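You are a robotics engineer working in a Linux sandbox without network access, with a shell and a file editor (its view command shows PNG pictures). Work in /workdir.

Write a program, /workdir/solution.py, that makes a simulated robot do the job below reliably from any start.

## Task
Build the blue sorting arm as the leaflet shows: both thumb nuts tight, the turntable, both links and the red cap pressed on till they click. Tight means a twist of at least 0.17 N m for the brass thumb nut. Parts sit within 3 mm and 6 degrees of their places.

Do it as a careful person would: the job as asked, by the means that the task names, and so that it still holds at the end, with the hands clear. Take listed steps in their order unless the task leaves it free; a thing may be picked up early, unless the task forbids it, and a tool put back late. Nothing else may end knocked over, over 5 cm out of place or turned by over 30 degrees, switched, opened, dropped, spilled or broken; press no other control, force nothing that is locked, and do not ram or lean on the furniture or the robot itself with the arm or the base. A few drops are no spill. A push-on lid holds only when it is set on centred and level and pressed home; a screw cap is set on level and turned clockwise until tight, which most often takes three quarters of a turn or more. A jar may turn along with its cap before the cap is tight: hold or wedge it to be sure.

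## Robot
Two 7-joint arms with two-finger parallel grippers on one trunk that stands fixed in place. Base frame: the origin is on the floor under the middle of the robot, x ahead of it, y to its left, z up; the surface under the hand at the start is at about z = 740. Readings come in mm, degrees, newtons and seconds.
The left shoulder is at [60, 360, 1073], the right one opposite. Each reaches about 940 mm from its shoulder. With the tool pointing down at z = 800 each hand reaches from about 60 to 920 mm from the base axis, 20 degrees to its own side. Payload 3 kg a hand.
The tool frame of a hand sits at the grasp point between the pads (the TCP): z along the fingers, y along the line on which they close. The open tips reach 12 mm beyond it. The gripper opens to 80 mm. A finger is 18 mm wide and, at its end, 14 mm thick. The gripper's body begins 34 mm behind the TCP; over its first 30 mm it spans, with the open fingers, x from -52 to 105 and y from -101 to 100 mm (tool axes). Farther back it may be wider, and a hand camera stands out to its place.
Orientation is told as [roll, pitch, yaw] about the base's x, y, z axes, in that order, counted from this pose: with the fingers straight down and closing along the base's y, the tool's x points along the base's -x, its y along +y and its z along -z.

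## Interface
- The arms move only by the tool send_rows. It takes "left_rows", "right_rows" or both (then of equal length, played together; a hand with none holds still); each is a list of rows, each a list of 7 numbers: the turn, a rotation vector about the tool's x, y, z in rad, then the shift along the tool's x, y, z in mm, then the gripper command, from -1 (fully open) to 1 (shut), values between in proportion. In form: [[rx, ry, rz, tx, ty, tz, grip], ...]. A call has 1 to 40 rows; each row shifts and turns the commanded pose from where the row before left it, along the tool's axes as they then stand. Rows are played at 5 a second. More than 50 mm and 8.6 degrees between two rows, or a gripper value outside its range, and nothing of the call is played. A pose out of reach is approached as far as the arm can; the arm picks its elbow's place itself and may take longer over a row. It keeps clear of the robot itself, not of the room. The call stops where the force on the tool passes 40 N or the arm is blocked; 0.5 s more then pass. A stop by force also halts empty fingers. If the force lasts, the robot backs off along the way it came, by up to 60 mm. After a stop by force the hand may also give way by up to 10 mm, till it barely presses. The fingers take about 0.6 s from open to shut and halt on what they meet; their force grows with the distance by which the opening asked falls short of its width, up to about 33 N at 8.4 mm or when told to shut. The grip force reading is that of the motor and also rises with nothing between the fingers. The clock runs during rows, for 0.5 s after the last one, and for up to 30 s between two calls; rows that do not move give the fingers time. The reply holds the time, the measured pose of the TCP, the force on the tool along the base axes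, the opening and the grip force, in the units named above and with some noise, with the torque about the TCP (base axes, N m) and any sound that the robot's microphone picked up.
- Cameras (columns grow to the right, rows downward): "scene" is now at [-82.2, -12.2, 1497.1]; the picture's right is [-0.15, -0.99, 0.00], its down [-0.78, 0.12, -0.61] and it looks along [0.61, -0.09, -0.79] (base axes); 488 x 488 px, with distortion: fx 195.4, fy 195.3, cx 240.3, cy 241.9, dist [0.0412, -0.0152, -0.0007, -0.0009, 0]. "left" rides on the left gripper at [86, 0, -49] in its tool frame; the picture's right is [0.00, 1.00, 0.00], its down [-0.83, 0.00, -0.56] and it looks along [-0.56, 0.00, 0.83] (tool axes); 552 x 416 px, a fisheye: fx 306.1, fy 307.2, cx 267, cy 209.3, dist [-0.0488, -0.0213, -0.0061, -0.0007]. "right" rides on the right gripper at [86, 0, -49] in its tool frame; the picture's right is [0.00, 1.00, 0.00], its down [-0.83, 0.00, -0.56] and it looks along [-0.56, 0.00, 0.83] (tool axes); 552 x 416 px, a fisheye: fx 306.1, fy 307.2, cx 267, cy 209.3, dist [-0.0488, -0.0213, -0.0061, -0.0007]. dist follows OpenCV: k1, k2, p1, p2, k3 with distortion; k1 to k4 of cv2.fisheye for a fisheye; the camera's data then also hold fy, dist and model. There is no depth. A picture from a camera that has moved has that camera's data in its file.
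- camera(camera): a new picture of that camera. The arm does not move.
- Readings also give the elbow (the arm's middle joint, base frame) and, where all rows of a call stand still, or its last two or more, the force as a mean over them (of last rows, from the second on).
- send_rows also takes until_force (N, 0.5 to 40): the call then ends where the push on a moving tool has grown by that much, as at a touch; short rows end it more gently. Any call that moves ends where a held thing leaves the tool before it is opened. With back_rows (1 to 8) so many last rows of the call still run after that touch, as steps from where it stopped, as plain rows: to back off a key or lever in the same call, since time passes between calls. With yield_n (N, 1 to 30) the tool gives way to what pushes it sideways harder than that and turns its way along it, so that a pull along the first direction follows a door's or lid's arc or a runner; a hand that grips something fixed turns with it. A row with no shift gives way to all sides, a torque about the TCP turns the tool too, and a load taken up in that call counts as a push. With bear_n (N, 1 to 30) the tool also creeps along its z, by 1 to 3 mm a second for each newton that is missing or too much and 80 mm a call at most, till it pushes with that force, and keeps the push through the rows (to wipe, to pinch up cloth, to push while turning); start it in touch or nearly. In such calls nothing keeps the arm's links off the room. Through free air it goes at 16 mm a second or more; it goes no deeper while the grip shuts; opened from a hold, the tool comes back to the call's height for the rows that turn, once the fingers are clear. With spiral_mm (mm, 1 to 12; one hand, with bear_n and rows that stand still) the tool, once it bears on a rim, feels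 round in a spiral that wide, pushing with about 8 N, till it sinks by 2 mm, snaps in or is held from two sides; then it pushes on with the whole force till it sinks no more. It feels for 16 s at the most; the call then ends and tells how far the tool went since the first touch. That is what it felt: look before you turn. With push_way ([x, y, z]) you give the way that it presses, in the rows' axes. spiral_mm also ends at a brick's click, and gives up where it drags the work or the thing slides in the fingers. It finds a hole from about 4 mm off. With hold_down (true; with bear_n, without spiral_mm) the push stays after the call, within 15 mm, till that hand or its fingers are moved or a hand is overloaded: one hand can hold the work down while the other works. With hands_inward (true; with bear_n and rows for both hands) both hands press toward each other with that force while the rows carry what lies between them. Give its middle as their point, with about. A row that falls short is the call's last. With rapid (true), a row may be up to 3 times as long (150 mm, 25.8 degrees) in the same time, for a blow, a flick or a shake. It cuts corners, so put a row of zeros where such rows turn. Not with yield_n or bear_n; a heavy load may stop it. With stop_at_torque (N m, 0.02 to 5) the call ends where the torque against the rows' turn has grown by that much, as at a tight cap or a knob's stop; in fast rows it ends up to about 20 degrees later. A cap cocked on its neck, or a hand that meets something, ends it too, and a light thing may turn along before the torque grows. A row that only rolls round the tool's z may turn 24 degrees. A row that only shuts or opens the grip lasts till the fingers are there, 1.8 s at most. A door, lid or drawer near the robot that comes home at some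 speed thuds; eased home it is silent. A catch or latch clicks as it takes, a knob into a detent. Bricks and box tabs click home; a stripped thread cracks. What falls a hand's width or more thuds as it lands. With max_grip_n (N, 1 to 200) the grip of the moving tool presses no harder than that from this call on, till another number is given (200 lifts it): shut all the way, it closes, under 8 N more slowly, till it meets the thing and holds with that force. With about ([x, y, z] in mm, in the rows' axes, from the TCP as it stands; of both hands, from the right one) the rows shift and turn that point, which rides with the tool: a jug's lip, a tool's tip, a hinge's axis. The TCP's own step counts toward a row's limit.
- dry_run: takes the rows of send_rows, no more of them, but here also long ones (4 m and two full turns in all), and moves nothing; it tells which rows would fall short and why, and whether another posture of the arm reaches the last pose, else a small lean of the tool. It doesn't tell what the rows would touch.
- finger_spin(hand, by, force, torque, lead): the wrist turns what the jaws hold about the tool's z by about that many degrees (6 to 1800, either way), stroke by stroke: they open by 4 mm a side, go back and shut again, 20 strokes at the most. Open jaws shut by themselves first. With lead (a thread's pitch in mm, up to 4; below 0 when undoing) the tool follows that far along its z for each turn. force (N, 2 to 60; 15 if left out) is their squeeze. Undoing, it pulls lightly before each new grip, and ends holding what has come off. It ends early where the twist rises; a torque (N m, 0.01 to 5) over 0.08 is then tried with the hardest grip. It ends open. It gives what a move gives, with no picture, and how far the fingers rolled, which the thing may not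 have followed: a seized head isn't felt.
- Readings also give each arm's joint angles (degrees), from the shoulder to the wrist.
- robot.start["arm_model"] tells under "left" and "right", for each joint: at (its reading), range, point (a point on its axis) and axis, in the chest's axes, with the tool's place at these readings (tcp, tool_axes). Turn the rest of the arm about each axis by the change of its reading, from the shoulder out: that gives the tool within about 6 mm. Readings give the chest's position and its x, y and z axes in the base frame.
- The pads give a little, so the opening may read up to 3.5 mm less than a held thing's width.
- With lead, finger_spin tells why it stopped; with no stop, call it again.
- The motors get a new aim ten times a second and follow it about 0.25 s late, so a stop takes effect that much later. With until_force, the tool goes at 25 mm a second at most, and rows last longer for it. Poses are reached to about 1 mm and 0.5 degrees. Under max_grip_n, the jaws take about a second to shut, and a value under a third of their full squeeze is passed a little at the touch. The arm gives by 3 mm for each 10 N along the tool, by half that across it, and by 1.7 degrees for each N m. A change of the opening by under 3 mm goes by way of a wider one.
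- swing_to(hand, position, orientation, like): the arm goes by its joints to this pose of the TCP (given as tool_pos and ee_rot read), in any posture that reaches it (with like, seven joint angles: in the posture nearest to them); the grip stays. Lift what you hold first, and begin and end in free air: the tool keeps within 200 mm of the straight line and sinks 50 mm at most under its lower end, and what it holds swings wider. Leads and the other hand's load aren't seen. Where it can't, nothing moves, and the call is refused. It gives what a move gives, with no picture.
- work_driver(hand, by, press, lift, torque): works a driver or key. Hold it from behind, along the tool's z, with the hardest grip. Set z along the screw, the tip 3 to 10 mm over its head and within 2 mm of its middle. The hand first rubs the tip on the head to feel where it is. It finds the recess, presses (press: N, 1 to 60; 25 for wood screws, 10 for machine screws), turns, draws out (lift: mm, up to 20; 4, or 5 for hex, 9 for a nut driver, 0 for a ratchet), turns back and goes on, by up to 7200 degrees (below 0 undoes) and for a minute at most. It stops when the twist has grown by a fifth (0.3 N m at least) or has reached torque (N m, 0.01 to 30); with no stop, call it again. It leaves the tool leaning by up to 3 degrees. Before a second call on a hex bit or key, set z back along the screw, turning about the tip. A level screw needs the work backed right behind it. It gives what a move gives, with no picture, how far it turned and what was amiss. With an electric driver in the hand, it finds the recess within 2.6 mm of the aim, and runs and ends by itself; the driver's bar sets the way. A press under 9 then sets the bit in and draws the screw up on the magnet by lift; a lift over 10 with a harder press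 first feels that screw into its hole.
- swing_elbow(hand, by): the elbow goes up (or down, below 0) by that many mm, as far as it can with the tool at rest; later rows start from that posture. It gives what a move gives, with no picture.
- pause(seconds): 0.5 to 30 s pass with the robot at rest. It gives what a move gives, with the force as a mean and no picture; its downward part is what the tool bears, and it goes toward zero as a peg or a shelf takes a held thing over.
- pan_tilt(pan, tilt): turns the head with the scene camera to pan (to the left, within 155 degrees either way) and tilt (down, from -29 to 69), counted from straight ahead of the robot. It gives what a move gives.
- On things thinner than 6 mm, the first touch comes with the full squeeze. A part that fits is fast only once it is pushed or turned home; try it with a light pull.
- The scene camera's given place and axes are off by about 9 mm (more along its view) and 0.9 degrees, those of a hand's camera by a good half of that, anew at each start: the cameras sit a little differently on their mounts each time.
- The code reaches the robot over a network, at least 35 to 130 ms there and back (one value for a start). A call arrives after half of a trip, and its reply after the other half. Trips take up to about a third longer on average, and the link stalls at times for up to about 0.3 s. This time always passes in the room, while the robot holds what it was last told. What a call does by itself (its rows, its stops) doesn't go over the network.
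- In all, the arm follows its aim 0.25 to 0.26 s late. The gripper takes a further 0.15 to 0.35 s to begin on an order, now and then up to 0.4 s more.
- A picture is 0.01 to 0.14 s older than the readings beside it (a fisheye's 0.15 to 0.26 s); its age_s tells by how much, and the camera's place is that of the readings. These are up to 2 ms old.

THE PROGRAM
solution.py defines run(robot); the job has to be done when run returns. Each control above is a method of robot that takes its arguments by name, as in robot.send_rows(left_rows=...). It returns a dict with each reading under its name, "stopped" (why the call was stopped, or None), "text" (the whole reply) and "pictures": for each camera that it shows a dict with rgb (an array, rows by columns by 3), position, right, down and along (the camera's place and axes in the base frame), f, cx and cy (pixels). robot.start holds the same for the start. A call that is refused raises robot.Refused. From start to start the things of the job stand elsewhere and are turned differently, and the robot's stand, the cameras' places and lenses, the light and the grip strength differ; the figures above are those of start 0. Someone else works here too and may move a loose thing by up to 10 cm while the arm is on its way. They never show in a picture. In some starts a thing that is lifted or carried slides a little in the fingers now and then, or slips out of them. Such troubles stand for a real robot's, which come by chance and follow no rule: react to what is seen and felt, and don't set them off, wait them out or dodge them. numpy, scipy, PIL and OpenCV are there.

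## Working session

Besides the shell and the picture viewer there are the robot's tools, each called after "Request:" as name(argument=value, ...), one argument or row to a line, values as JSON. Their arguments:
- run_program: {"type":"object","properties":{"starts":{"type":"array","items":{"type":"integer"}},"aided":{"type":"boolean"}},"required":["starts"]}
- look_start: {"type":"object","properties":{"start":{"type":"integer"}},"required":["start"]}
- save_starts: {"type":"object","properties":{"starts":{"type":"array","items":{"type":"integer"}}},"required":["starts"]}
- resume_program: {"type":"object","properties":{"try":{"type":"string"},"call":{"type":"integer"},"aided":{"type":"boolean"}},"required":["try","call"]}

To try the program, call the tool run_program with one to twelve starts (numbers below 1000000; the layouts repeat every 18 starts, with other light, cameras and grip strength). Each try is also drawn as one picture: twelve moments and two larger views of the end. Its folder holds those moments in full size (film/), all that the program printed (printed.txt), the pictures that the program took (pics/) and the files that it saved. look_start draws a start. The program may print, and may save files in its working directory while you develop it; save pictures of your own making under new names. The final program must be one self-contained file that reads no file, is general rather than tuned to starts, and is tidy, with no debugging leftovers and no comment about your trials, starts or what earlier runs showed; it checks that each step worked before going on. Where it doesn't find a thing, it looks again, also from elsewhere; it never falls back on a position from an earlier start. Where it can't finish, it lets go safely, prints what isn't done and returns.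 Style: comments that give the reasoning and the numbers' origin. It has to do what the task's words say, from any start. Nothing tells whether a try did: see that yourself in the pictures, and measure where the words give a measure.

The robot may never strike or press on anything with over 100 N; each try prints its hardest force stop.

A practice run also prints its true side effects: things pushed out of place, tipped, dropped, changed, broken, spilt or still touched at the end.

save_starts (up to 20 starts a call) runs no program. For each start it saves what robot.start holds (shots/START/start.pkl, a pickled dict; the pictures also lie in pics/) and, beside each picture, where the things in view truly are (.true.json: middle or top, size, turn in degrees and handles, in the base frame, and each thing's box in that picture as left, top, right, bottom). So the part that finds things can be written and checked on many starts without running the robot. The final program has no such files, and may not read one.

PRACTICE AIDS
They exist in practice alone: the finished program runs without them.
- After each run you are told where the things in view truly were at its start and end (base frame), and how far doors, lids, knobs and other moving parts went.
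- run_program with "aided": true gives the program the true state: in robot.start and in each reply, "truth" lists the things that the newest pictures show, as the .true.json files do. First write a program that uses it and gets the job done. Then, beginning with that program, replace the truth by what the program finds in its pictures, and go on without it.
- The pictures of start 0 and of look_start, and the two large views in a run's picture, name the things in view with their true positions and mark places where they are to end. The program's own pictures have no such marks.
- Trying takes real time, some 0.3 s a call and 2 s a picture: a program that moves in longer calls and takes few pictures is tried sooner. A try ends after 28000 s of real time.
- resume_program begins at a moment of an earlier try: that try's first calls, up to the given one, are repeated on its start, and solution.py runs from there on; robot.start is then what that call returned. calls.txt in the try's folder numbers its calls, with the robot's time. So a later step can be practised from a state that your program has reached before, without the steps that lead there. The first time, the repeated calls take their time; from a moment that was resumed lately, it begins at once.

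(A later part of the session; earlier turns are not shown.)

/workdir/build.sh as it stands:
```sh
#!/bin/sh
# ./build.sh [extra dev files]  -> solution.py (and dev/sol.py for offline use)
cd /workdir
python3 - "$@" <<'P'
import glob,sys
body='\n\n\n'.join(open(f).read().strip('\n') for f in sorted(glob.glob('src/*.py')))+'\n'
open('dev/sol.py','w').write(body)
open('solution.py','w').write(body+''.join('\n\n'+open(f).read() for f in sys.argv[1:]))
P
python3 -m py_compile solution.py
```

```bash
cd /workdir; cat src/75_*.py src/77_*.py
```

```text
# --------------------------------------------------------------------------------------------
# Planning a carry
# --------------------------------------------------------------------------------------------

HOVER = 26.0   # room under a carried part when it is looked at, enough for one that has slid in the fingers
FAIR = 9.0     # cost of a carry up to which no better one is sought; turning a part by 90 degrees costs about 7

# Leans and heights at which a part may be let go; the steep ones turn a flat part right over.
LEANS = [(8, 0), (16, 0), (24, 0), *itertools.product((36, 48, 60, 68), (0, 20))]

# pose: the part's, as the grip takes it, which may be any that looks alike.
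Carry = collections.namedtuple('Carry', 'cost arm tool pose width berth')


class Berth:
    """Where a part is to be put: its poses there with their prices, the way in, and for how far it is guided."""

    def __init__(self, poses, prices=0, way=-Z, lead=0, final=False):
        self.poses, self.prices, self.way, self.lead, self.final = poses, prices, way, lead, final

    def station(self, room, arm, part, grips):
        return Station(room, arm, part, grips, self.poses, -self.way * (self.lead + HOVER), self.prices)


class Planner:
    """Plans for one part, as the room stands now."""

    def __init__(self, room, part):
        self.room, self.part, self.kind = room, part, part.kind
        # A link looks the same from both sides, but unless it has fallen it keeps facing as it was laid out.
        self.alike = self.kind.alike[:1 if self.kind is LINK and self.kind.steepness(part.pose) < 45 else None]
        goal = room.goal(part, part.thread)
        self.home = Berth(goal @ self.alike, 0, goal[:3, :3] @ part.place[:3, :3].T @ part.way,
                          part.lead - part.thread, final=True)
        # The move that frees it: up, unless it is half way home.
        self.out = (HOVER + 20) * (-self.home.way if room.off_goal(part)[0] < part.lead + 2 else Z)

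    def spots(self):
        """Level places on the board and beside it, with room for a leaning hand and in easy reach; near ones first."""
        room, radius = self.room, self.part.shape.radius
        grid = np.array(list(itertools.product(range(-200, 101, 10), range(-520, 481, 10), [0])), float)
        edge = (abs(grid - BOARD.middle) - (BOARD.high - BOARD.low) / 2)[:, :2].max(1)
        grid[edge > 0, 2] = -MAT
        grid = apply(room.board.pose, grid[(abs(edge) > radius + 10) & (grid[:, 0] > radius - 210)])
        grid = grid[room.slab_gap(grid + (radius + 5) * Z, False) > radius + 4]
        points = room.cloud(grid, 250, self.part)
        free = cKDTree(points[points[:, 2] > TABLE + MAT + 1, :2]).query(grid[:, :2])[0] - radius
        stretch = np.min([abs(norm(grid - arm.chain.shoulder) - 600) for arm in room.arms], 0)
        worth, found = np.where(free > 10, np.minimum(free, 110) - 0.2 * stretch, -np.inf), []
        while len(found) < 4 and np.isfinite(worth.max()):
            found.append(grid[worth.argmax()])
            worth[norm(grid - found[-1]) < 150] = -np.inf
        return sorted(found, key=lambda spot: norm(spot - self.part.middle))

    def stopover(self, spot, rest, yaws=YAWS):
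        """A berth on the floor.  The hand can't tilt far there, so the part may be let go leaning, if it falls back."""
        kind, leans = self.kind, [(X, 0, 0)]
        corners, height = apply(rest, kind.shape.corners), apply(rest, kind.centre)[2]
        for toward in (X, -X, Y, -Y):
            tipping = math.degrees(math.atan((corners[corners[:, 2] < 0.5] @ toward).max() / height))
            leans += [(np.cross(Z, toward), lean, lift) for lean, lift in LEANS if lean < max(0.7 * tipping, tipping - 10)]
        poses = np.array([shift(lift * Z) @ kind.grounded(spin(axis, lean) @ rest) for axis, lean, lift in leans])
        return Berth((shift(spot) @ yaws[:, None] @ poses).reshape(-1, 4, 4),
                     np.tile([(lean + lift) / 8 for _, lean, lift in leans], len(yaws)))

    def rests(self, steepest):
        return sorted((r for r in self.kind.rests if self.kind.steepness(r) <= steepest), key=self.kind.steepness)

    def racks(self):
        return [] if self.part.rack is None else [Berth(self.room.board.pose @ self.part.rack @ self.alike, 1, lead=20)]

    def uprighter(self, pose, spots):
        """Berths in which the part would stand clearly more upright than at a pose."""
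        steepest = self.kind.steepness(pose) - 35
        return [self.stopover(spot, rest) for rest in self.rests(steepest) for spot in spots] + (self.racks() if steepest > 0 else [])

    def takings(self, pose):
        """Stations for the hands that can take the part at a pose, the nearer hand first."""
        poses = pose @ self.alike
        grips = all_grips(self.kind).usable(self.part.shape, poses)
        stations = [Station(self.room, arm, self.part, grips, poses, self.out, taking=True)
                    for arm in sorted(self.room.arms, key=lambda arm: norm(pose[:3, 3] - arm.chain.shoulder))]
        return [station for station in stations if best_grip(grips, [station])]

    def carry(self, takings, berths, limit=math.inf):
        """The cheapest carry from one of the stations to one of the berths, or None."""
        plan = None
        for taking, berth in itertools.product(takings, berths):
            arm, grips = taking.arm, taking.grips
            if found := best_grip(grips, [taking, berth.station(self.room, arm, self.part, grips)], limit):
                plan, limit = Carry(found[0], arm, *taking.best(found[1]), grips.widths[found[1]], berth), found[0] - 0.3
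        return plan

    def detour(self, takings, steepest):
        """A carry to a stopover, with the part so turned there that the next carry takes it home or more upright."""
        plan, limit = None, math.inf
        for rest, spot in itertools.product(self.rests(steepest), self.spots):
            onward = [self.home, *self.uprighter(rest, [spot])]
            for yaws in [YAWS] if self.kind.round and abs(rest[2, 2]) > 0.99 else YAWS[:, None]:
                berth = self.stopover(spot, rest, yaws)
                if (first := self.carry(takings, [berth], limit - 3)) \
                        and (second := self.carry(self.takings(berth.poses[0]), onward, limit - first.cost)):
                    plan, limit = first, first.cost + second.cost - 0.5
            if limit < 2 * FAIR:
                break
        return plan

    def next_carry(self):
        """Straight home if a fair grip allows it; else to a place where the part stands more upright, or more freely."""
        pose, steepness = self.part.pose, self.kind.steepness(self.part.pose)
        for turn in (0, 10, 20) if self.kind.round else (0,):   # a round part is also tried between its 12 steps
            if here := self.takings(pose @ spin(Z, turn)):
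                return (self.carry(here, [self.home], FAIR) or self.carry(here, self.uprighter(pose, []), FAIR)
                        or self.detour(here, steepness - 35) or self.carry(here, [self.home])
                        or self.carry(here, self.uprighter(pose, self.spots)) or self.detour(here, 180))
        # It may lean farther than the hand can.  Pads that lean less still hold it well enough for a stopover.
        up = max((k * axis for k in BOTH for axis in pose[:3, :3].T), key=lambda axis: axis[2])
        for share in (0.5, 0.8):
            flatter = Thing(self.part.shape, align(up, up + share * (Z - up), self.part.middle) @ pose)
            if share * angle(up, Z) < 18 and (here := self.takings(shift((self.part.bottom - flatter.bottom) * Z) @ flatter.pose)):
                return self.detour(here, steepness - 35) or self.detour(here, 180)
        return None

    def anywhere(self):
        """Berths for the part in the fingers; at worst it is put down as it hangs, from a little height."""
        berths = self.racks()
        hanging = self.kind.grounded(frame(self.part.pose[:3, :3]))
        for i, spot in enumerate(self.spots):
            for rest in self.kind.rests:
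                berths.append(self.stopover(spot, rest))
                berths[-1].prices += i + self.kind.steepness(rest) / 20
            berths += [Berth(shift(spot + height * Z) @ YAWS @ hanging, 10 + i + height) for height in (0, 8, 20)]
        return berths


def berthing(room, arm, berths):
    """The cheapest (berth, part's pose there) for the part in the fingers, or None."""
    grips, plan, limit = Grips([inv(arm.hold)], [round(arm.held_width + 0.5)], [0]), None, math.inf
    for berth in berths:
        station = berth.station(room, arm, arm.part, grips)
        if found := best_grip(grips, [station], limit):
            limit, plan = found[0], (berth, station.best(0)[1])
    return plan
# --------------------------------------------------------------------------------------------
# Making room.  The palm is 200 mm wide and only 46 mm behind the fingertips, so no grip reaches
# a part that has fallen close to something tall.  A loose neighbour can be carried off; from
# beside a fixed one the shut fingers can mostly push the part out.
# --------------------------------------------------------------------------------------------

def blocker(room, part):
    """A loose neighbour that has to go before the part can be taken, or None."""
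    def distance(other):
        return norm(other.marks - part.middle).min()

    loose = [p for p in room.parts if p is not part and p.pose is not None and not p.fitted and distance(p) < 130]
    poses = {other: other.pose for other in sorted(loose, key=distance)[:4]}
    try:
        for other in poses:
            other.pose = shift(2000 * X) @ other.pose   # as if it were gone
            if Planner(room, part).next_carry():
                return other
        return None
    finally:
        for other, pose in poses.items():
            other.pose = pose


def stances(part, way):
    """Tool poses with the shut fingertips 4 mm behind a part, to push it that way; those that turn it least first."""
    across, centre = np.cross(Z, way), apply(part.pose, part.kind.centre)
    cloud = apply(part.pose, part.shape.cloud) - centre
    angles = np.array(list(itertools.product(range(0, 360, 15), (0, 20, -20, 35, 50), (0, 20, -20))))
    turns = np.array([pointing((0, 0, 0), bearing(way) + yaw, pitch) @ spin(X, roll) for yaw, pitch, roll in angles])
    tips = moved(turns, np.array(list(itertools.product((-9, 9), (-14, 14), (12, 4)))))
    low = tips[..., 2].min(1)
    lowest = np.array([corners[corners[:, 2] < z + 3].mean(0) for corners, z in zip(tips, low)])
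    nose = np.outer((tips @ way).max(1), way) + np.outer(lowest @ across, across) + np.outer(low, Z)
    tools, costs = [np.zeros((0, 4, 4))], [[]]
    for aside, height in itertools.product((0, 8, -8, 16, -16, 26, -26, 38, -38), (1.5, 8, 16)):
        z = part.bottom + height - centre[2]
        above = cloud[cloud[:, 2] > z + 4]
        if (abs(above @ across - aside) < 5).any():
            rear = (above[abs(above @ across - aside) < 17] @ way).min()
            tools.append(turns.copy())
            tools[-1][:, :3, 3] = centre + (rear - 4) * way + aside * across + z * Z - nose
            costs.append(abs(angles[:, 1:]).sum(1) + 20 * abs(np.sin(np.radians(angles[:, 0]))) + 3 * abs(aside) + 2 * height)
    return np.vstack(tools)[np.argsort(np.concatenate(costs))]


def free_pushes(room, part):
    """The level shifts that a part is free to make, each with the stances from which the hand is free to follow."""
    body = apply(part.pose, part.shape.cloud) + 1.5 * Z   # lifted off what it lies on
    points, boxes = thin(room.cloud(part.middle[None], 280, part), 4.0), hand_boxes(0, 0, BACK)

    def overlap(move):
        return sum(thing.shape.inside(apply(inv(thing.pose), body + move)).sum() for thing in room.things(part))

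    def clear(tools):
        left = np.flatnonzero(room.corner_gap(tools, hand_corners(boxes)) > 0.8)
        return left[hand_gap(tools[left], boxes, points) > 3]

    for way in YAWS[:, :3, 0]:
        tools = stances(part, way)
        tools = tools[clear(tools)]
        tools = tools[hand_gap(tools, boxes, thin(body, 3.0)) > 2]
        tools = tools[::1 + len(tools) // 300]
        for move in np.outer(range(16, 121, 8), way):
            tools = tools[clear(shift(move) @ tools)]
            if not len(tools) or overlap(move) > overlap(0) + 3:
                break
            yield move, tools


def plan_push(room, part):
    """The arm, its stance and the shift that take a part to where there is most room; or None."""
    points, body = np.vstack([room.cloud(part.middle[None], 300, part), part.middle + 999]), part.marks
    tall, low = (cKDTree(points[points[:, 2] > part.bottom + height, :2]) for height in (35, 3))

    def worth(move):
        """Room for the palm and for the fingers, well within the table and off the leaflet."""
        place = apply(inv(room.board.pose), part.middle + move)[:2]
        return (min(tall.query((part.middle + move)[:2])[0], 110) + 2 * min(low.query((body + move)[:, :2])[0].min(), 22)
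                - norm(place - np.clip(place, (-190, -480), (70, 420))) - 0.1 * abs(norm(move) - 60))

    for move, tools in sorted(free_pushes(room, part), key=lambda push: -worth(push[0])):
        for arm in sorted(room.arms, key=lambda arm: norm(part.middle - arm.chain.shoulder)):
            left = [tool for tool in tools if not any(np.less(apart(tool, bad), (12, 25)).all() for bad in arm.shunned)]
            for before, after in ((SAME, SAME), (shift(move), SAME), (SAME, shift(-BACK * Z))):
                if len(left):
                    joints, spare = arm.chain.solve(before @ left @ after)
                    left = np.array(left)[(spare > 8) & (room.link_gap(arm, joints, room.parked(room.other(arm))) > 12)]
            if len(left):
                return arm, left[0], move
    return None
```

```bash
cd /workdir; cat src/80_*.py; cat dev/log.py dev/x5.py
```

```text
# --------------------------------------------------------------------------------------------
# The job
# --------------------------------------------------------------------------------------------

PITCH = 1.0    # the nuts go down by 1 mm a turn
ATTEMPTS = 16  # carries for one part, stopovers included


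class Job:
    def __init__(self, robot):
        self.room = Room([Arm(robot, side) for side in ('left', 'right')])
        self.eyes = Eyes(self.room)
        self.twist = 0.25   # N m for the nuts: half as much again as the 0.17 that the task asks for

    def go(self, arm, pose):
        self.eyes.use(arm)
        if not self.room.travel_anyhow(arm, pose):
            raise Trouble(f'the {arm.side} hand has no clear way there')

    def reach_for(self, arm, part, tool, width):
        """Bring the open fingers round a part, looking once more on the way."""
        arm.shunned.append(tool)
        arm.asked = width + SPARE
        self.go(arm, tool @ shift(-BACK * Z))
        try:
            self.eyes.check(self.eyes.picture(arm), part)
        except Trouble:
            arm.shunned.pop()
            raise
        arm.glide(tool @ shift(-4 * Z), 5, until_force=4)
        if not arm.stopped:
            arm.settle(tool @ shift(-4 * Z), 1.0)
            arm.glide(tool, 2, until_force=4)
        if not arm.near(tool, 3, 3):
            arm.glide(arm.aim @ shift(-BACK * Z))
            raise Trouble('the fingers met something on their way to it')
        arm.shunned.pop()

    def take(self, part, carry, out):
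        _, arm, tool, pose, width, _ = carry
        self.reach_for(arm, part, tool, width)
        arm.open(0)
        arm.send(still=2)
        # By the task, the opening may read up to 3.5 mm less than the width held.
        if not max(width - 4, 2) < arm.opening < width + 2:
            arm.shunned.append(tool)
            self.let_go(arm, width)
            raise Trouble(f'the fingers did not close on its {width:.0f} mm')
        # The pads have centred and squared it; the hand's miss remains along them.
        miss = untwist(inv(arm.pose) @ tool) * (1, 0, 1, 0, 1, 0)
        arm.part, arm.hold, arm.held_width = part, twist(miss) @ inv(tool) @ pose, arm.opening
        part.fitted = part.fast = False
        arm.glide(shift(out) @ arm.aim, 5, until_force=12)
        if arm.stopped:
            arm.shunned.append(tool)
            self.let_go(arm, width)
            raise Trouble('it is caught on something')

    def let_go(self, arm, width):
        if arm.part:
            arm.part.pose, arm.part = arm.pose @ arm.hold, None
        arm.open(width + SPARE)
        arm.send(still=1)
        arm.glide(arm.aim @ shift(-BACK * Z))

    def bring(self, arm, berths, thorough):
        """Carry the held part to just before a berth and look at it there; returns the berth and its pose in it."""
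        for _ in range(3):
            plan = berthing(self.room, arm, berths)
            if not plan:
                break
            berth, pose = plan
            hover = shift(-berth.way * (berth.lead + HOVER)) @ pose
            arm.shunned.append(pose @ inv(arm.hold))
            self.go(arm, hover @ inv(arm.hold))
            arm.shunned.pop()
            # The hand's own camera sees a link edge on, and so may not tell that it has sunk.
            view = self.eyes.measure_hold(arm, thorough or arm.part.kind is LINK)
            if np.less(apart(arm.pose @ arm.hold, hover), (5, 5)).all():
                if berth.final:
                    self.eyes.measure_mates(arm.part, self.eyes.build_views + [view])
                return berth, pose
        raise Trouble('the hand can not bring it there as it is held')

    def seat(self, arm, entry, home):
        """Feel the held part along the way between two tool poses; returns how far short of the end it stays."""
        way = unit(home[:3, 3] - entry[:3, 3])

        def short():
            return (home[:3, 3] - arm.pose[:3, 3]) @ way

        arm.glide(entry, 5, until_force=4)
        if not arm.stopped:
            arm.settle(entry)
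        for _ in range(4):
            arm.glide(shift(way * (short() + 2)) @ arm.aim, 2, until_force=3)
            before = short()
            if arm.clicked or before < 1.5:
                break
            # A plain push first: a spiral drags the work about when the part is already in its slot.
            arm.bear(way, 6)
            if -arm.force @ way < 3 and short() > 1.5 and not arm.clicked:   # the push has not built up yet
                arm.bear(way, 6)
            if short() > max(before - 1.5, 2.5) and not arm.clicked:
                arm.bear(way, 6, spiral_mm=3)
            if short() > before - 1.5 or short() < 1.5:
                break
        return short()

    def press(self, arm, entry, home):
        """Set a part on its upright shaft and press it till it clicks; whether it did."""
        if self.seat(arm, entry, home) < 5:
            for force in (8, 13, 18):
                if not arm.clicked:
                    arm.bear(-Z, force)
        return arm.clicked

    def push_on(self, arm, entry, home):
        """Push a link onto its level shaft till it clicks; whether it did.

        The loose stack under the shaft gives way at 1 N, leaning by 3/4 of a degree for each mm and
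        lifting the shaft's tip.  So depth tells nothing, and the link has to lean and rise along.
        The click takes 2 N, while 6 N lever the side plate up: with no click at 3.5, another aim is tried.
        """
        way = unit(home[:3, 3] - entry[:3, 3])
        across, hole = np.cross(Z, way), apply(home @ arm.hold, LINK_HOLE)
        for aside, up in ((0, 1.2), (0, 2.8), (1.6, 1.6), (-1.6, 1.6), (0, -0.3)):
            aim = shift(aside * across + up * Z)
            arm.glide(aim @ entry, 4, until_force=6)
            if arm.stopped:
                break
            arm.settle(aim @ entry)
            for depth in (-3, -1.5, 0, 1.5, 3, 4, 5, 6, 7, 8):
                if not arm.clicked and -arm.force @ way < 3.5:
                    beyond = max(depth + 1.3, 0)
                    arm.glide(aim @ shift(depth * way + 0.08 * beyond * Z) @ spin(across, 0.75 * beyond, hole) @ home, 2)
            if arm.clicked:
                arm.glide(aim @ shift(-0.6 * Z) @ home, 2)
                break
        return arm.clicked

    def insert(self, arm, berth, pose):
        """One go at sliding the held part into a berth; where it fails, the part is drawn back."""
        part = arm.part
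        entry = shift(-berth.way * (berth.lead + 3)) @ pose
        if berth.final:
            entry, pose = (part.kind.nearest(self.room.goal(part, back), pose) for back in (part.lead + 3, part.thread))
        entry, home = entry @ inv(arm.hold), pose @ inv(arm.hold)
        clicks, arm.clicked = berth.final and part.clicks, False
        if clicks:
            done = (self.push_on if part.kind is LINK else self.press)(arm, entry, home)
        else:   # half of the shortest guided way, 6 mm, tells a part that is in from one that stands on the rim
            done = self.seat(arm, entry, home) < 3
        if not done:
            farthest = arm.pose
            arm.glide(shift(-3 * berth.way) @ farthest)   # the push ends first, lest that pass for a pull
            arm.glide(shift(-berth.way * HOVER) @ entry, 4, until_force=10)
            if not arm.stopped:
                return False
            arm.glide(farthest, 3, until_force=10)   # it holds against a pull, so it is on after all
        part.fast = clicks
        return True

    def lower(self, arm, pose):
        """Set the held part down by touch."""
        arm.glide(shift(4 * Z) @ pose @ inv(arm.hold), 4, until_force=3)
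        if not arm.stopped:
            arm.glide(shift(-12 * Z) @ arm.aim, 2, until_force=3)

    def put(self, arm, berths):
        """Put the held part in a berth and let go; True if that was its final place."""
        for again in (False, True, True):
            berth, pose = self.bring(arm, berths, again)
            if not berth.lead:
                self.lower(arm, pose)
            if not berth.lead or self.insert(arm, berth, pose):
                self.let_go(arm, arm.held_width + 0.5)
                return berth.final
        arm.part.balked = berth.final
        raise Trouble('it does not go in')

    def push(self, part, arm, tool, move):
        """Push a part along with the shut fingers; 4 N end it, well before the base would slide."""
        self.reach_for(arm, part, tool, -SPARE)
        arm.shunned.append(tool)
        for _ in range(8):   # a mere bump against the part ends the call too, but leaves no force
            arm.glide(shift(move + 4 * unit(move)) @ tool, 4, until_force=6)
            if not arm.stopped or norm(arm.force) > 4:
                break
        part.lose(part.middle + (arm.pose - tool)[:3, 3])
        arm.glide(shift(-4 * unit(move)) @ arm.aim)
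        arm.glide(arm.aim @ shift(-BACK * Z))

    def make_room(self, part):
        """For a part with no grip on it: carry off a neighbour that is in the way, or else push the part clear."""
        if (other := blocker(self.room, part)) and self.eyes.measure(other):
            planner = Planner(self.room, other)
            if carry := planner.detour(planner.takings(other.pose), 180):
                self.take(other, carry, planner.out)
                self.put(carry.arm, [carry.berth])
                self.eyes.measure(other)
                return
        if not (push := plan_push(self.room, part)):
            part.lose()   # it may have been seen wrongly
            raise Trouble('there is no grip on it')
        self.push(part, *push)

    def free_hands(self):
        for arm in self.room.arms:
            if arm.part:
                self.eyes.measure_hold(arm)
                self.put(arm, Planner(self.room, arm.part).anywhere())

    def tighten(self, nut):
        """Screw a nut down from straight above, with the fingertips 2 mm short of its underside."""
        room = self.room
        grips = Grips([shift(0, 0, 14.2) @ POINTING_DOWN], [24.5], [0])
        nut.pose = shift(0, 0, max(nut.pose[2, 3] - room.goal(nut)[2, 3], 0)) @ room.goal(nut)
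        stations = [Station(room, arm, nut, grips, nut.pose @ NUT.alike, HOVER * Z) for arm in room.arms]
        found = [(best[0] - 0.5 * (s.arm is self.eyes.active), s) for s in stations if (best := best_grip(grips, [s]))]
        if not found:
            raise Trouble('no hand reaches it from straight above')
        station = min(found, key=lambda f: f[0])[1]
        arm = station.arm
        self.reach_for(arm, nut, station.best(0)[0], 24.5)
        arm.settle(station.best(0)[0])
        # Fingers that roll without taking the nut along must not run down onto the clamp plate.
        lowest = room.goal(nut)[2, 3] + 12.3
        for _ in range(4):
            turns = min((arm.pose[2, 3] - lowest) / PITCH, 3)
            if turns > 0.3 and not arm.stopped:
                # A lighter squeeze slips on the tight nut before the twist is felt to rise.
                arm.read(arm.robot.finger_spin(hand=arm.side, by=360 * turns, force=30, torque=self.twist, lead=PITCH))
                arm.aim, arm.asked = arm.pose, arm.opening
        tight = 'torque asked for' in arm.stopped
        arm.glide(arm.aim @ shift(-BACK * Z))
        if not tight:
            self.twist = max(self.twist - 0.02, 0.2)   # a weak grip may slip short of it
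            raise Trouble('it did not come tight')

    def attempt(self, part):
        """One carry of the part, to its place or to a stopover."""
        eyes = self.eyes
        part.missing = False
        eyes.find_lost()
        if part.pose is None or not eyes.measure(part):
            raise Trouble('it is not to be seen')
        if not self.is_on(part):
            planner = Planner(self.room, part)
            carry = planner.next_carry()
            if not carry:
                return self.make_room(part)
            self.take(part, carry, planner.out)
            if not self.put(carry.arm, [carry.berth]):
                return
            if not eyes.verify(part, part.thread):
                raise Trouble('it does not sit in its place')
        if part.thread:
            part.fitted = False
            self.tighten(part)
            if not eyes.verify(part):
                raise Trouble('it is tight, but not down on the clamp plate')
        part.pose, part.fitted = part.kind.nearest(part.pose, self.room.goal(part)), True

    def is_on(self, part):
        """Whether a part needs no more carrying: a nut is on its stud, another in its place and clicked if it should."""
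        if part.thread:
            off = apply(inv(self.room.goal(part)), part.pose[:3, 3])
            return norm(off[:2]) < 4 and off[2] < part.thread + 3 and part.kind.steepness(part.pose) < 15
        return part.fast == part.clicks and (self.room.off_goal(part) < (part.leeway if part.fast else 1) * ALLOWED).all()

    def advance(self, part):
        """One step toward having a part in its place."""
        room, eyes = self.room, self.eyes
        self.free_hands()
        if part.balked:   # the fault may be with what it goes into
            part.balked = False
            if not all([eyes.verify(mate) for mate in part.mates]):
                raise Trouble('what it goes on is out of place')
        self.attempt(part)
        if part.fitted:
            for arm in room.arms:
                arm.shunned.clear()
            last = all(part.fitted for part in room.parts)
            eyes.recheck(eyes.close_views(room.base.marks + 60 * Z, 260) if last else eyes.build_views)

    def next_part(self):
        """The first part in the leaflet's order that is not in its place, or None.

        The clamp plate can wedge on the studs with one end up.  The nut on that end draws it flat,
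        while the other would lock it so: hence the nut over the higher end goes first.
        """
        room = self.room
        left = [part for part in room.parts if not part.fitted]
        if left and left[0].kind is NUT:
            up = next(part for part in room.parts if part.kind is PLATE).pose[:3, 2]
            return min((part for part in left if part.kind is NUT), key=lambda nut: room.goal(nut)[:3, 3] @ up)
        return left[0] if left else None

    def build(self):
        """Work on one part after the other, till none is left or one has used up its attempts."""
        attempts = collections.Counter()
        while (part := self.next_part()) and attempts[part] < ATTEMPTS:
            attempts[part] += 1
            succeeds(part.name, self.advance, part)

    def finish(self):
        """Set down what is still held, and take both hands clear."""
        any(succeeds('setting down', self.free_hands) for _ in range(3))
        for arm in self.room.arms:
            any(succeeds('clearing the hands', self.eyes.park, arm) for _ in range(3))


def succeeds(what, action, *arguments):
    """Whether an action goes through.  After a Trouble, a refused call or any other fault the robot stands still."""
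    try:
        action(*arguments)
    except Exception as fault:
        print(f'{what}: {fault}')
        return False
    return True


def run(robot):
    job = Job(robot)
    if any(succeeds('looking round', job.eyes.survey) for _ in range(3)):
        job.build()
    job.finish()
    left = [part.name for part in job.room.parts if not part.fitted]
    print('Not done: ' + ', '.join(left) if left else 'The sorting arm is built.')
# ---- dev tail: logging and saving of views
import pickle, time, os, traceback, builtins
LOG = open('log.txt', 'w')
CLOCK = [0.0]; TRUTH = [None]
np.set_printoptions(suppress=True, linewidth=200, precision=1)
def log(*a):
    builtins.print(f'[{CLOCK[0]:6.1f}]', *a, file=LOG, flush=True)
def print(*a):
    log('PRINT', *a); builtins.print(*a)
def p6(T):
    return None if T is None else np.r_[T[:3, 3], Rotation.from_matrix(T[:3, :3]).as_euler('xyz', degrees=True)].round(1)
def d6(T):
    return untwist(T) * np.repeat([1, 180 / math.pi], 3)
SHOTS = []
class Tap:
    def __init__(s, r): s.r = r; s.start = r.start; s.Refused = r.Refused; s.last = None; s.n = 0
    def __getattr__(s, k):
        f = getattr(s.r, k)
        def g(**kw):
            s.n += 1
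            out = f(**kw)
            if k == 'camera': s.last = out
            CLOCK[0] = out.get('clock', CLOCK[0])
            if out.get('truth'): TRUTH[0] = out['truth']
            side = kw.get('hand') or ('left' if 'left_rows' in kw else 'right')
            opts = {a: b for a, b in kw.items() if a in ('until_force', 'bear_n', 'spiral_mm', 'yield_n', 'by')}
            if k != 'dry_run' and k != 'camera' and (out.get('stopped') or out.get('heard') or 'bear_n' in opts or 'by' in opts):
                log(f'      #{s.n}', opts, np.array(out[side + '_tool_pos']), 'F', np.array(out[side + '_force']), 'o', out[side + '_opening'],
                    str(out.get('stopped') or '').replace('the force on the tool changed by as much as was asked', 'touch')[:70].split(';')[0], 'HEARD ' + str(out['heard']) if out.get('heard') else '',
                    out.get('fingers rolled', ''))
            if k == 'dry_run' and 'every row' not in out['text']: log('      dry', out['text'][:150])
            return out
        return g
WORDS = {'large servo': 'large servo', 'clamp plate': 'clamp', 'thumb nut': 'nut', 'turntable': 'turntable', 'side plate': 'side', 'small servo': 'small', 'bridge': 'bridge', 'link': 'link', 'electromagnet': 'electro', 'wooden head': 'head', 'forearm': 'forearm', 'red cap': 'cap'}
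def true(part, pose=None):
    pose = part.pose if pose is None else pose
    ts = [t for t in TRUTH[0] or [] if WORDS[part.kind.name] in t['name']]
    if not ts or pose is None: return ''
    m = apply(pose, part.shape.middle); t = min(ts, key=lambda t: norm(m - t['centre']))
    return f"err {m - t['centre']} tilt {angle(pose[:3, 2], Z):.0f}/{t['tilt']} yaw {bearing(pose[:3, 0]):.0f}/{t['yaw'] + 90:.0f}"
def wrap(cls, name, before=None, after=None):
    f = getattr(cls, name)
    def g(self, *a, **k):
        if before: before(self, *a, **k)
        out = f(self, *a, **k)
        if after: after(out, self, *a, **k)
        return out
    setattr(cls, name, g)
def shot(v, self, arm):
    r = arm.robot.last; v.number = len(SHOTS)
    SHOTS.append(dict(side=arm.side, call=arm.robot.n, tool=arm.pose, given=arm.camera.given, mount=arm.camera.mount, truth=r.get('truth'), tag=traceback.extract_stack()[-3].name + '/' + traceback.extract_stack()[-5].name,
                      pic={k: x for k, x in r['pictures'][arm.side].items() if k != 'rgb'}, arms=[(a.opening, a.pose) for a in self.room.arms], joints=[a.joints for a in self.room.arms], holds=[a.part and a.hold for a in self.room.arms],
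                      flags=[(p.fitted, p.fast) for p in self.room.parts], poses=[t.pose for t in (self.room.base, self.room.board, self.room.racks, self.room.leaflet, *self.room.parts)]))
    pickle.dump(SHOTS, open('shots.pkl', 'wb'))
wrap(Eyes, 'picture', None, shot)
SHARES = []
_refine = refine
def refine(*a, **k):
    SHARES.append(_refine(*a, **k)); return SHARES[-1]
def surveyed(out, self):
    log('base', p6(self.room.base.pose), 'leaflet', p6(inv(self.room.base.pose) @ self.room.leaflet.pose))
    for p in self.room.parts:
        if p.rack is None or p.pose is None or p.kind is FOREARM: log('  ', p.name, p6(p.pose))
wrap(Eyes, 'survey', None, surveyed)
wrap(Eyes, 'measure', None, lambda out, s, p: log(f'  measure v{len(SHOTS) - 1}', p.name, out, f'{SHARES[-1]:.2f}', p6(p.pose), true(p)))
wrap(Eyes, 'verify', None, lambda out, s, p, raised=0: log(f'  verify v{len(SHOTS) - 1}', out, f'{SHARES[-1]:.2f}', p.pose is not None and d6(inv(s.room.base.pose @ p.place) @ p.pose), true(p), 'base', p6(s.room.base.pose)[[0, 1, 5]]))
H = [None]
wrap(Eyes, 'measure_hold', lambda s, a, t=0: (H.__setitem__(0, a.hold), SHARES.clear()), lambda out, s, a, t=0: log(f'  hold v{len(SHOTS) - 1}', np.round([SHARES[0], max(SHARES[-3:])], 2).tolist(), len(SHARES) > 4 and 'TWO' or '', 'change', np.r_[apply(a.hold, a.part.kind.centre) - apply(H[0], a.part.kind.centre), d6(a.hold @ inv(H[0]))[3:]], true(a.part)))
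wrap(Eyes, 'find_lost', lambda s: s.room.lost() and log('  find', [(p.name, p.last_seen) for p in s.room.lost()]))
wrap(Job, 'advance', lambda s, p: log('==', p.name, f'#{s.room.arms[0].robot.n}'))
wrap(Job, 'take', lambda s, p, c, out: log('  take', c.arm.side, 'w', c.width, 'tcp', (inv(c.pose) @ c.tool)[:3, 3], 'tilt %.0f yaw %.0f cost %.1f' % (angle(c.tool[:3, 2], -Z), bearing(-c.tool[:3, 0]), c.cost),
                                          'home' if c.berth.final else f'STOPOVER {c.berth.poses[0][:3, 3]} steep {p.kind.steepness(c.berth.poses[0]):.0f}'),
     lambda out, s, p, c, o: log('  taken o', c.arm.opening, 'miss', d6(c.arm.hold @ inv(inv(c.tool) @ c.pose))))
wrap(Job, 'seat', lambda s, a, entry, home: log('  seat at', p6(home @ a.hold), 'tilt %.0f' % angle(a.pose[:3, 2], -Z), f'#{a.robot.n}'),
     lambda out, s, a, entry, home: log(f'  seated short {out:.1f}', 'click' if a.clicked else '', d6(inv(home @ a.hold) @ a.pose @ a.hold)))
wrap(Job, 'press', None, lambda out, s, a, entry, home: log('  pressed', 'click' if a.clicked else 'NO CLICK', d6(inv(home @ a.hold) @ a.pose @ a.hold)))
PUSH = []
def pushed(out, s, a, entry, home):
    log('  pushed', 'click' if a.clicked else 'NO CLICK', ' '.join(PUSH[1:])); PUSH.clear()
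def glided(out, a, pose, step=8, **k):
    if PUSH:
        d = apply(inv(PUSH[0][0]), apply(a.pose @ a.hold, LINK_HOLE)) - LINK_HOLE; way = PUSH[0][1]
        PUSH.append(('\n         ' if step > 3 else '') + '%.1f,%.1f/%.1f%s' % (d @ PUSH[0][0][:3, :3].T @ way, d[2], -a.force @ way, '!' * a.clicked))
wrap(Job, 'push_on', lambda s, a, entry, home: (PUSH.clear(), PUSH.append((home @ a.hold, unit(home[:3, 3] - entry[:3, 3])))), pushed)
wrap(Arm, 'glide', None, glided)
wrap(Job, 'push', lambda s, p, a, tool, move: log('  PUSH', p.name, a.side, 'tilt %.0f' % angle(tool[:3, 2], -Z), 'tool', tool[:3, 3], 'move', move))
wrap(Job, 'insert', None, lambda out, s, a, berth, pose: out or log('  INSERT FAILED'))
wrap(Job, 'lower', None, lambda out, s, a, pose: log('  lowered', d6(inv(pose) @ a.pose @ a.hold), 'tilt %.0f' % angle(a.pose[:3, 2], -Z)))
wrap(Arm, 'swing', None, lambda out, s, q: log('      swing', s.side, out, np.degrees(q).round(), s.stopped))
wrap(Eyes, 'shown', None, lambda out, s, p, v: out[0] < 0.55 and out[1] > 60 and log('      shown', p.name, f'{out[0]:.2f} {out[1]:.0f}'))
def succeeds(what, action, *arguments):
    try: action(*arguments)
    except Exception as fault:
        print(f'{what}: {fault}')
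        if not isinstance(fault, Trouble): log('Error', traceback.format_exc())
        return False
    return True
_play = Arm.play
def play(self, poses, **options):
    _play(self, poses, **options)
    d = apart(self.pose, self.aim)
    if not options and (d[0] > 8 or d[1] > 4) and len(poses) < 40: log('      lag', self.side, len(poses), np.round(d, 1), np.degrees(self.joints).round())
Arm.play = play
_run = run
def run(robot):
    try: _run(Tap(robot))
    except Exception:
        log(traceback.format_exc()); builtins.print(traceback.format_exc()[-600:])
    log('end, cpu', round(time.process_time()), 'pictures', len(SHOTS))
# practice: let parts go in mid-carry, to exercise the recovery
RNG = np.random.default_rng(int.from_bytes(os.urandom(4), 'big'))
ARMED = [False]; TRIED = set()
def arm_drop(s, a, berths, thorough):
    ARMED[0] = a.part.name not in TRIED and RNG.random() < 0.3
    TRIED.add(a.part.name)
wrap(Job, 'bring', arm_drop)
_send = Arm.send
def send(self, poses=(), still=2, **options):
    if ARMED[0] and self.part and not options and len(poses) > 3:
        ARMED[0] = False
        k = int(RNG.integers(1, min(len(poses), 36) + 1))
        way = ([*poses] + [poses[-1]] * 3)[:k + 3]
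        rows = self.rows(way); key = self.side + '_rows'
        for row in rows[key][k - 1:]: row[6] = 1 - 2 * min(self.opening + 8, 80) / 80
        log('  DROP', self.part.name, 'row', k, 'of', len(poses), 'at', apply(way[k] @ self.hold, self.part.shape.middle))
        self.read(self.robot.send_rows(**rows)); self.aim = way[-1]
        self.play([self.aim] * 4); self.stopped = 'held thing left'; self.aim = self.pose
        return self.mind_load()
    return _send(self, poses, still, **options)
Arm.send = send
```

```bash
cd /workdir; cat /tmp/mockA.txt
cp -r src src_v7; ./build.sh dev/log.py; cat dev/brief.py
```

```text
layout 0 left [] t 739 calls 460 pics 118 swings 7 q3 48 cpu 29
layout 4 left [] t 734 calls 451 pics 118 swings 6 q3 44 cpu 27
layout 5 left [] t 700 calls 451 pics 122 swings 2 q3 48 cpu 42
layout 7 left [] t 760 calls 482 pics 126 swings 4 q3 44 cpu 82
layout 10 left [] t 749 calls 483 pics 126 swings 4 q3 43 cpu 67
"""short report of a batch: python3 dev/brief.py 020"""
import sys,glob,re
for d in sorted(glob.glob(f'/workdir/runs/{sys.argv[1]}_*'),key=lambda d:int(d.split('start')[1])):
    L=open(d+'/log.txt').read().splitlines(); n=int(d.split('start')[1])
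    snaps=sum('HEARD snap' in l for l in L); tq=sum('torque asked' in l for l in L)
    print(f'--- {n} (layout {n%18}) snaps {snaps} tight {tq} spirals {sum("spiral_mm" in l for l in L)} unseated {sum("INSERT FAILED" in l for l in L)} stopovers {sum("STOPOVER" in l for l in L)} swings {sum(" swing " in l for l in L)} lag {sum(" lag " in l for l in L)}',re.sub(' +',' ',L[-1]))
    last=None
    for l in L:
        if 'PRINT' in l or 'Error' in l or ('HEARD' in l and 'snap' not in l) or 'find [' in l:
            t=re.sub(' +',' ',l).replace('PRINT ','').replace('array','')[:150]
            if t.split(']',1)[-1]!=last: print('   ',t)
            last=t.split(']',1)[-1]
```

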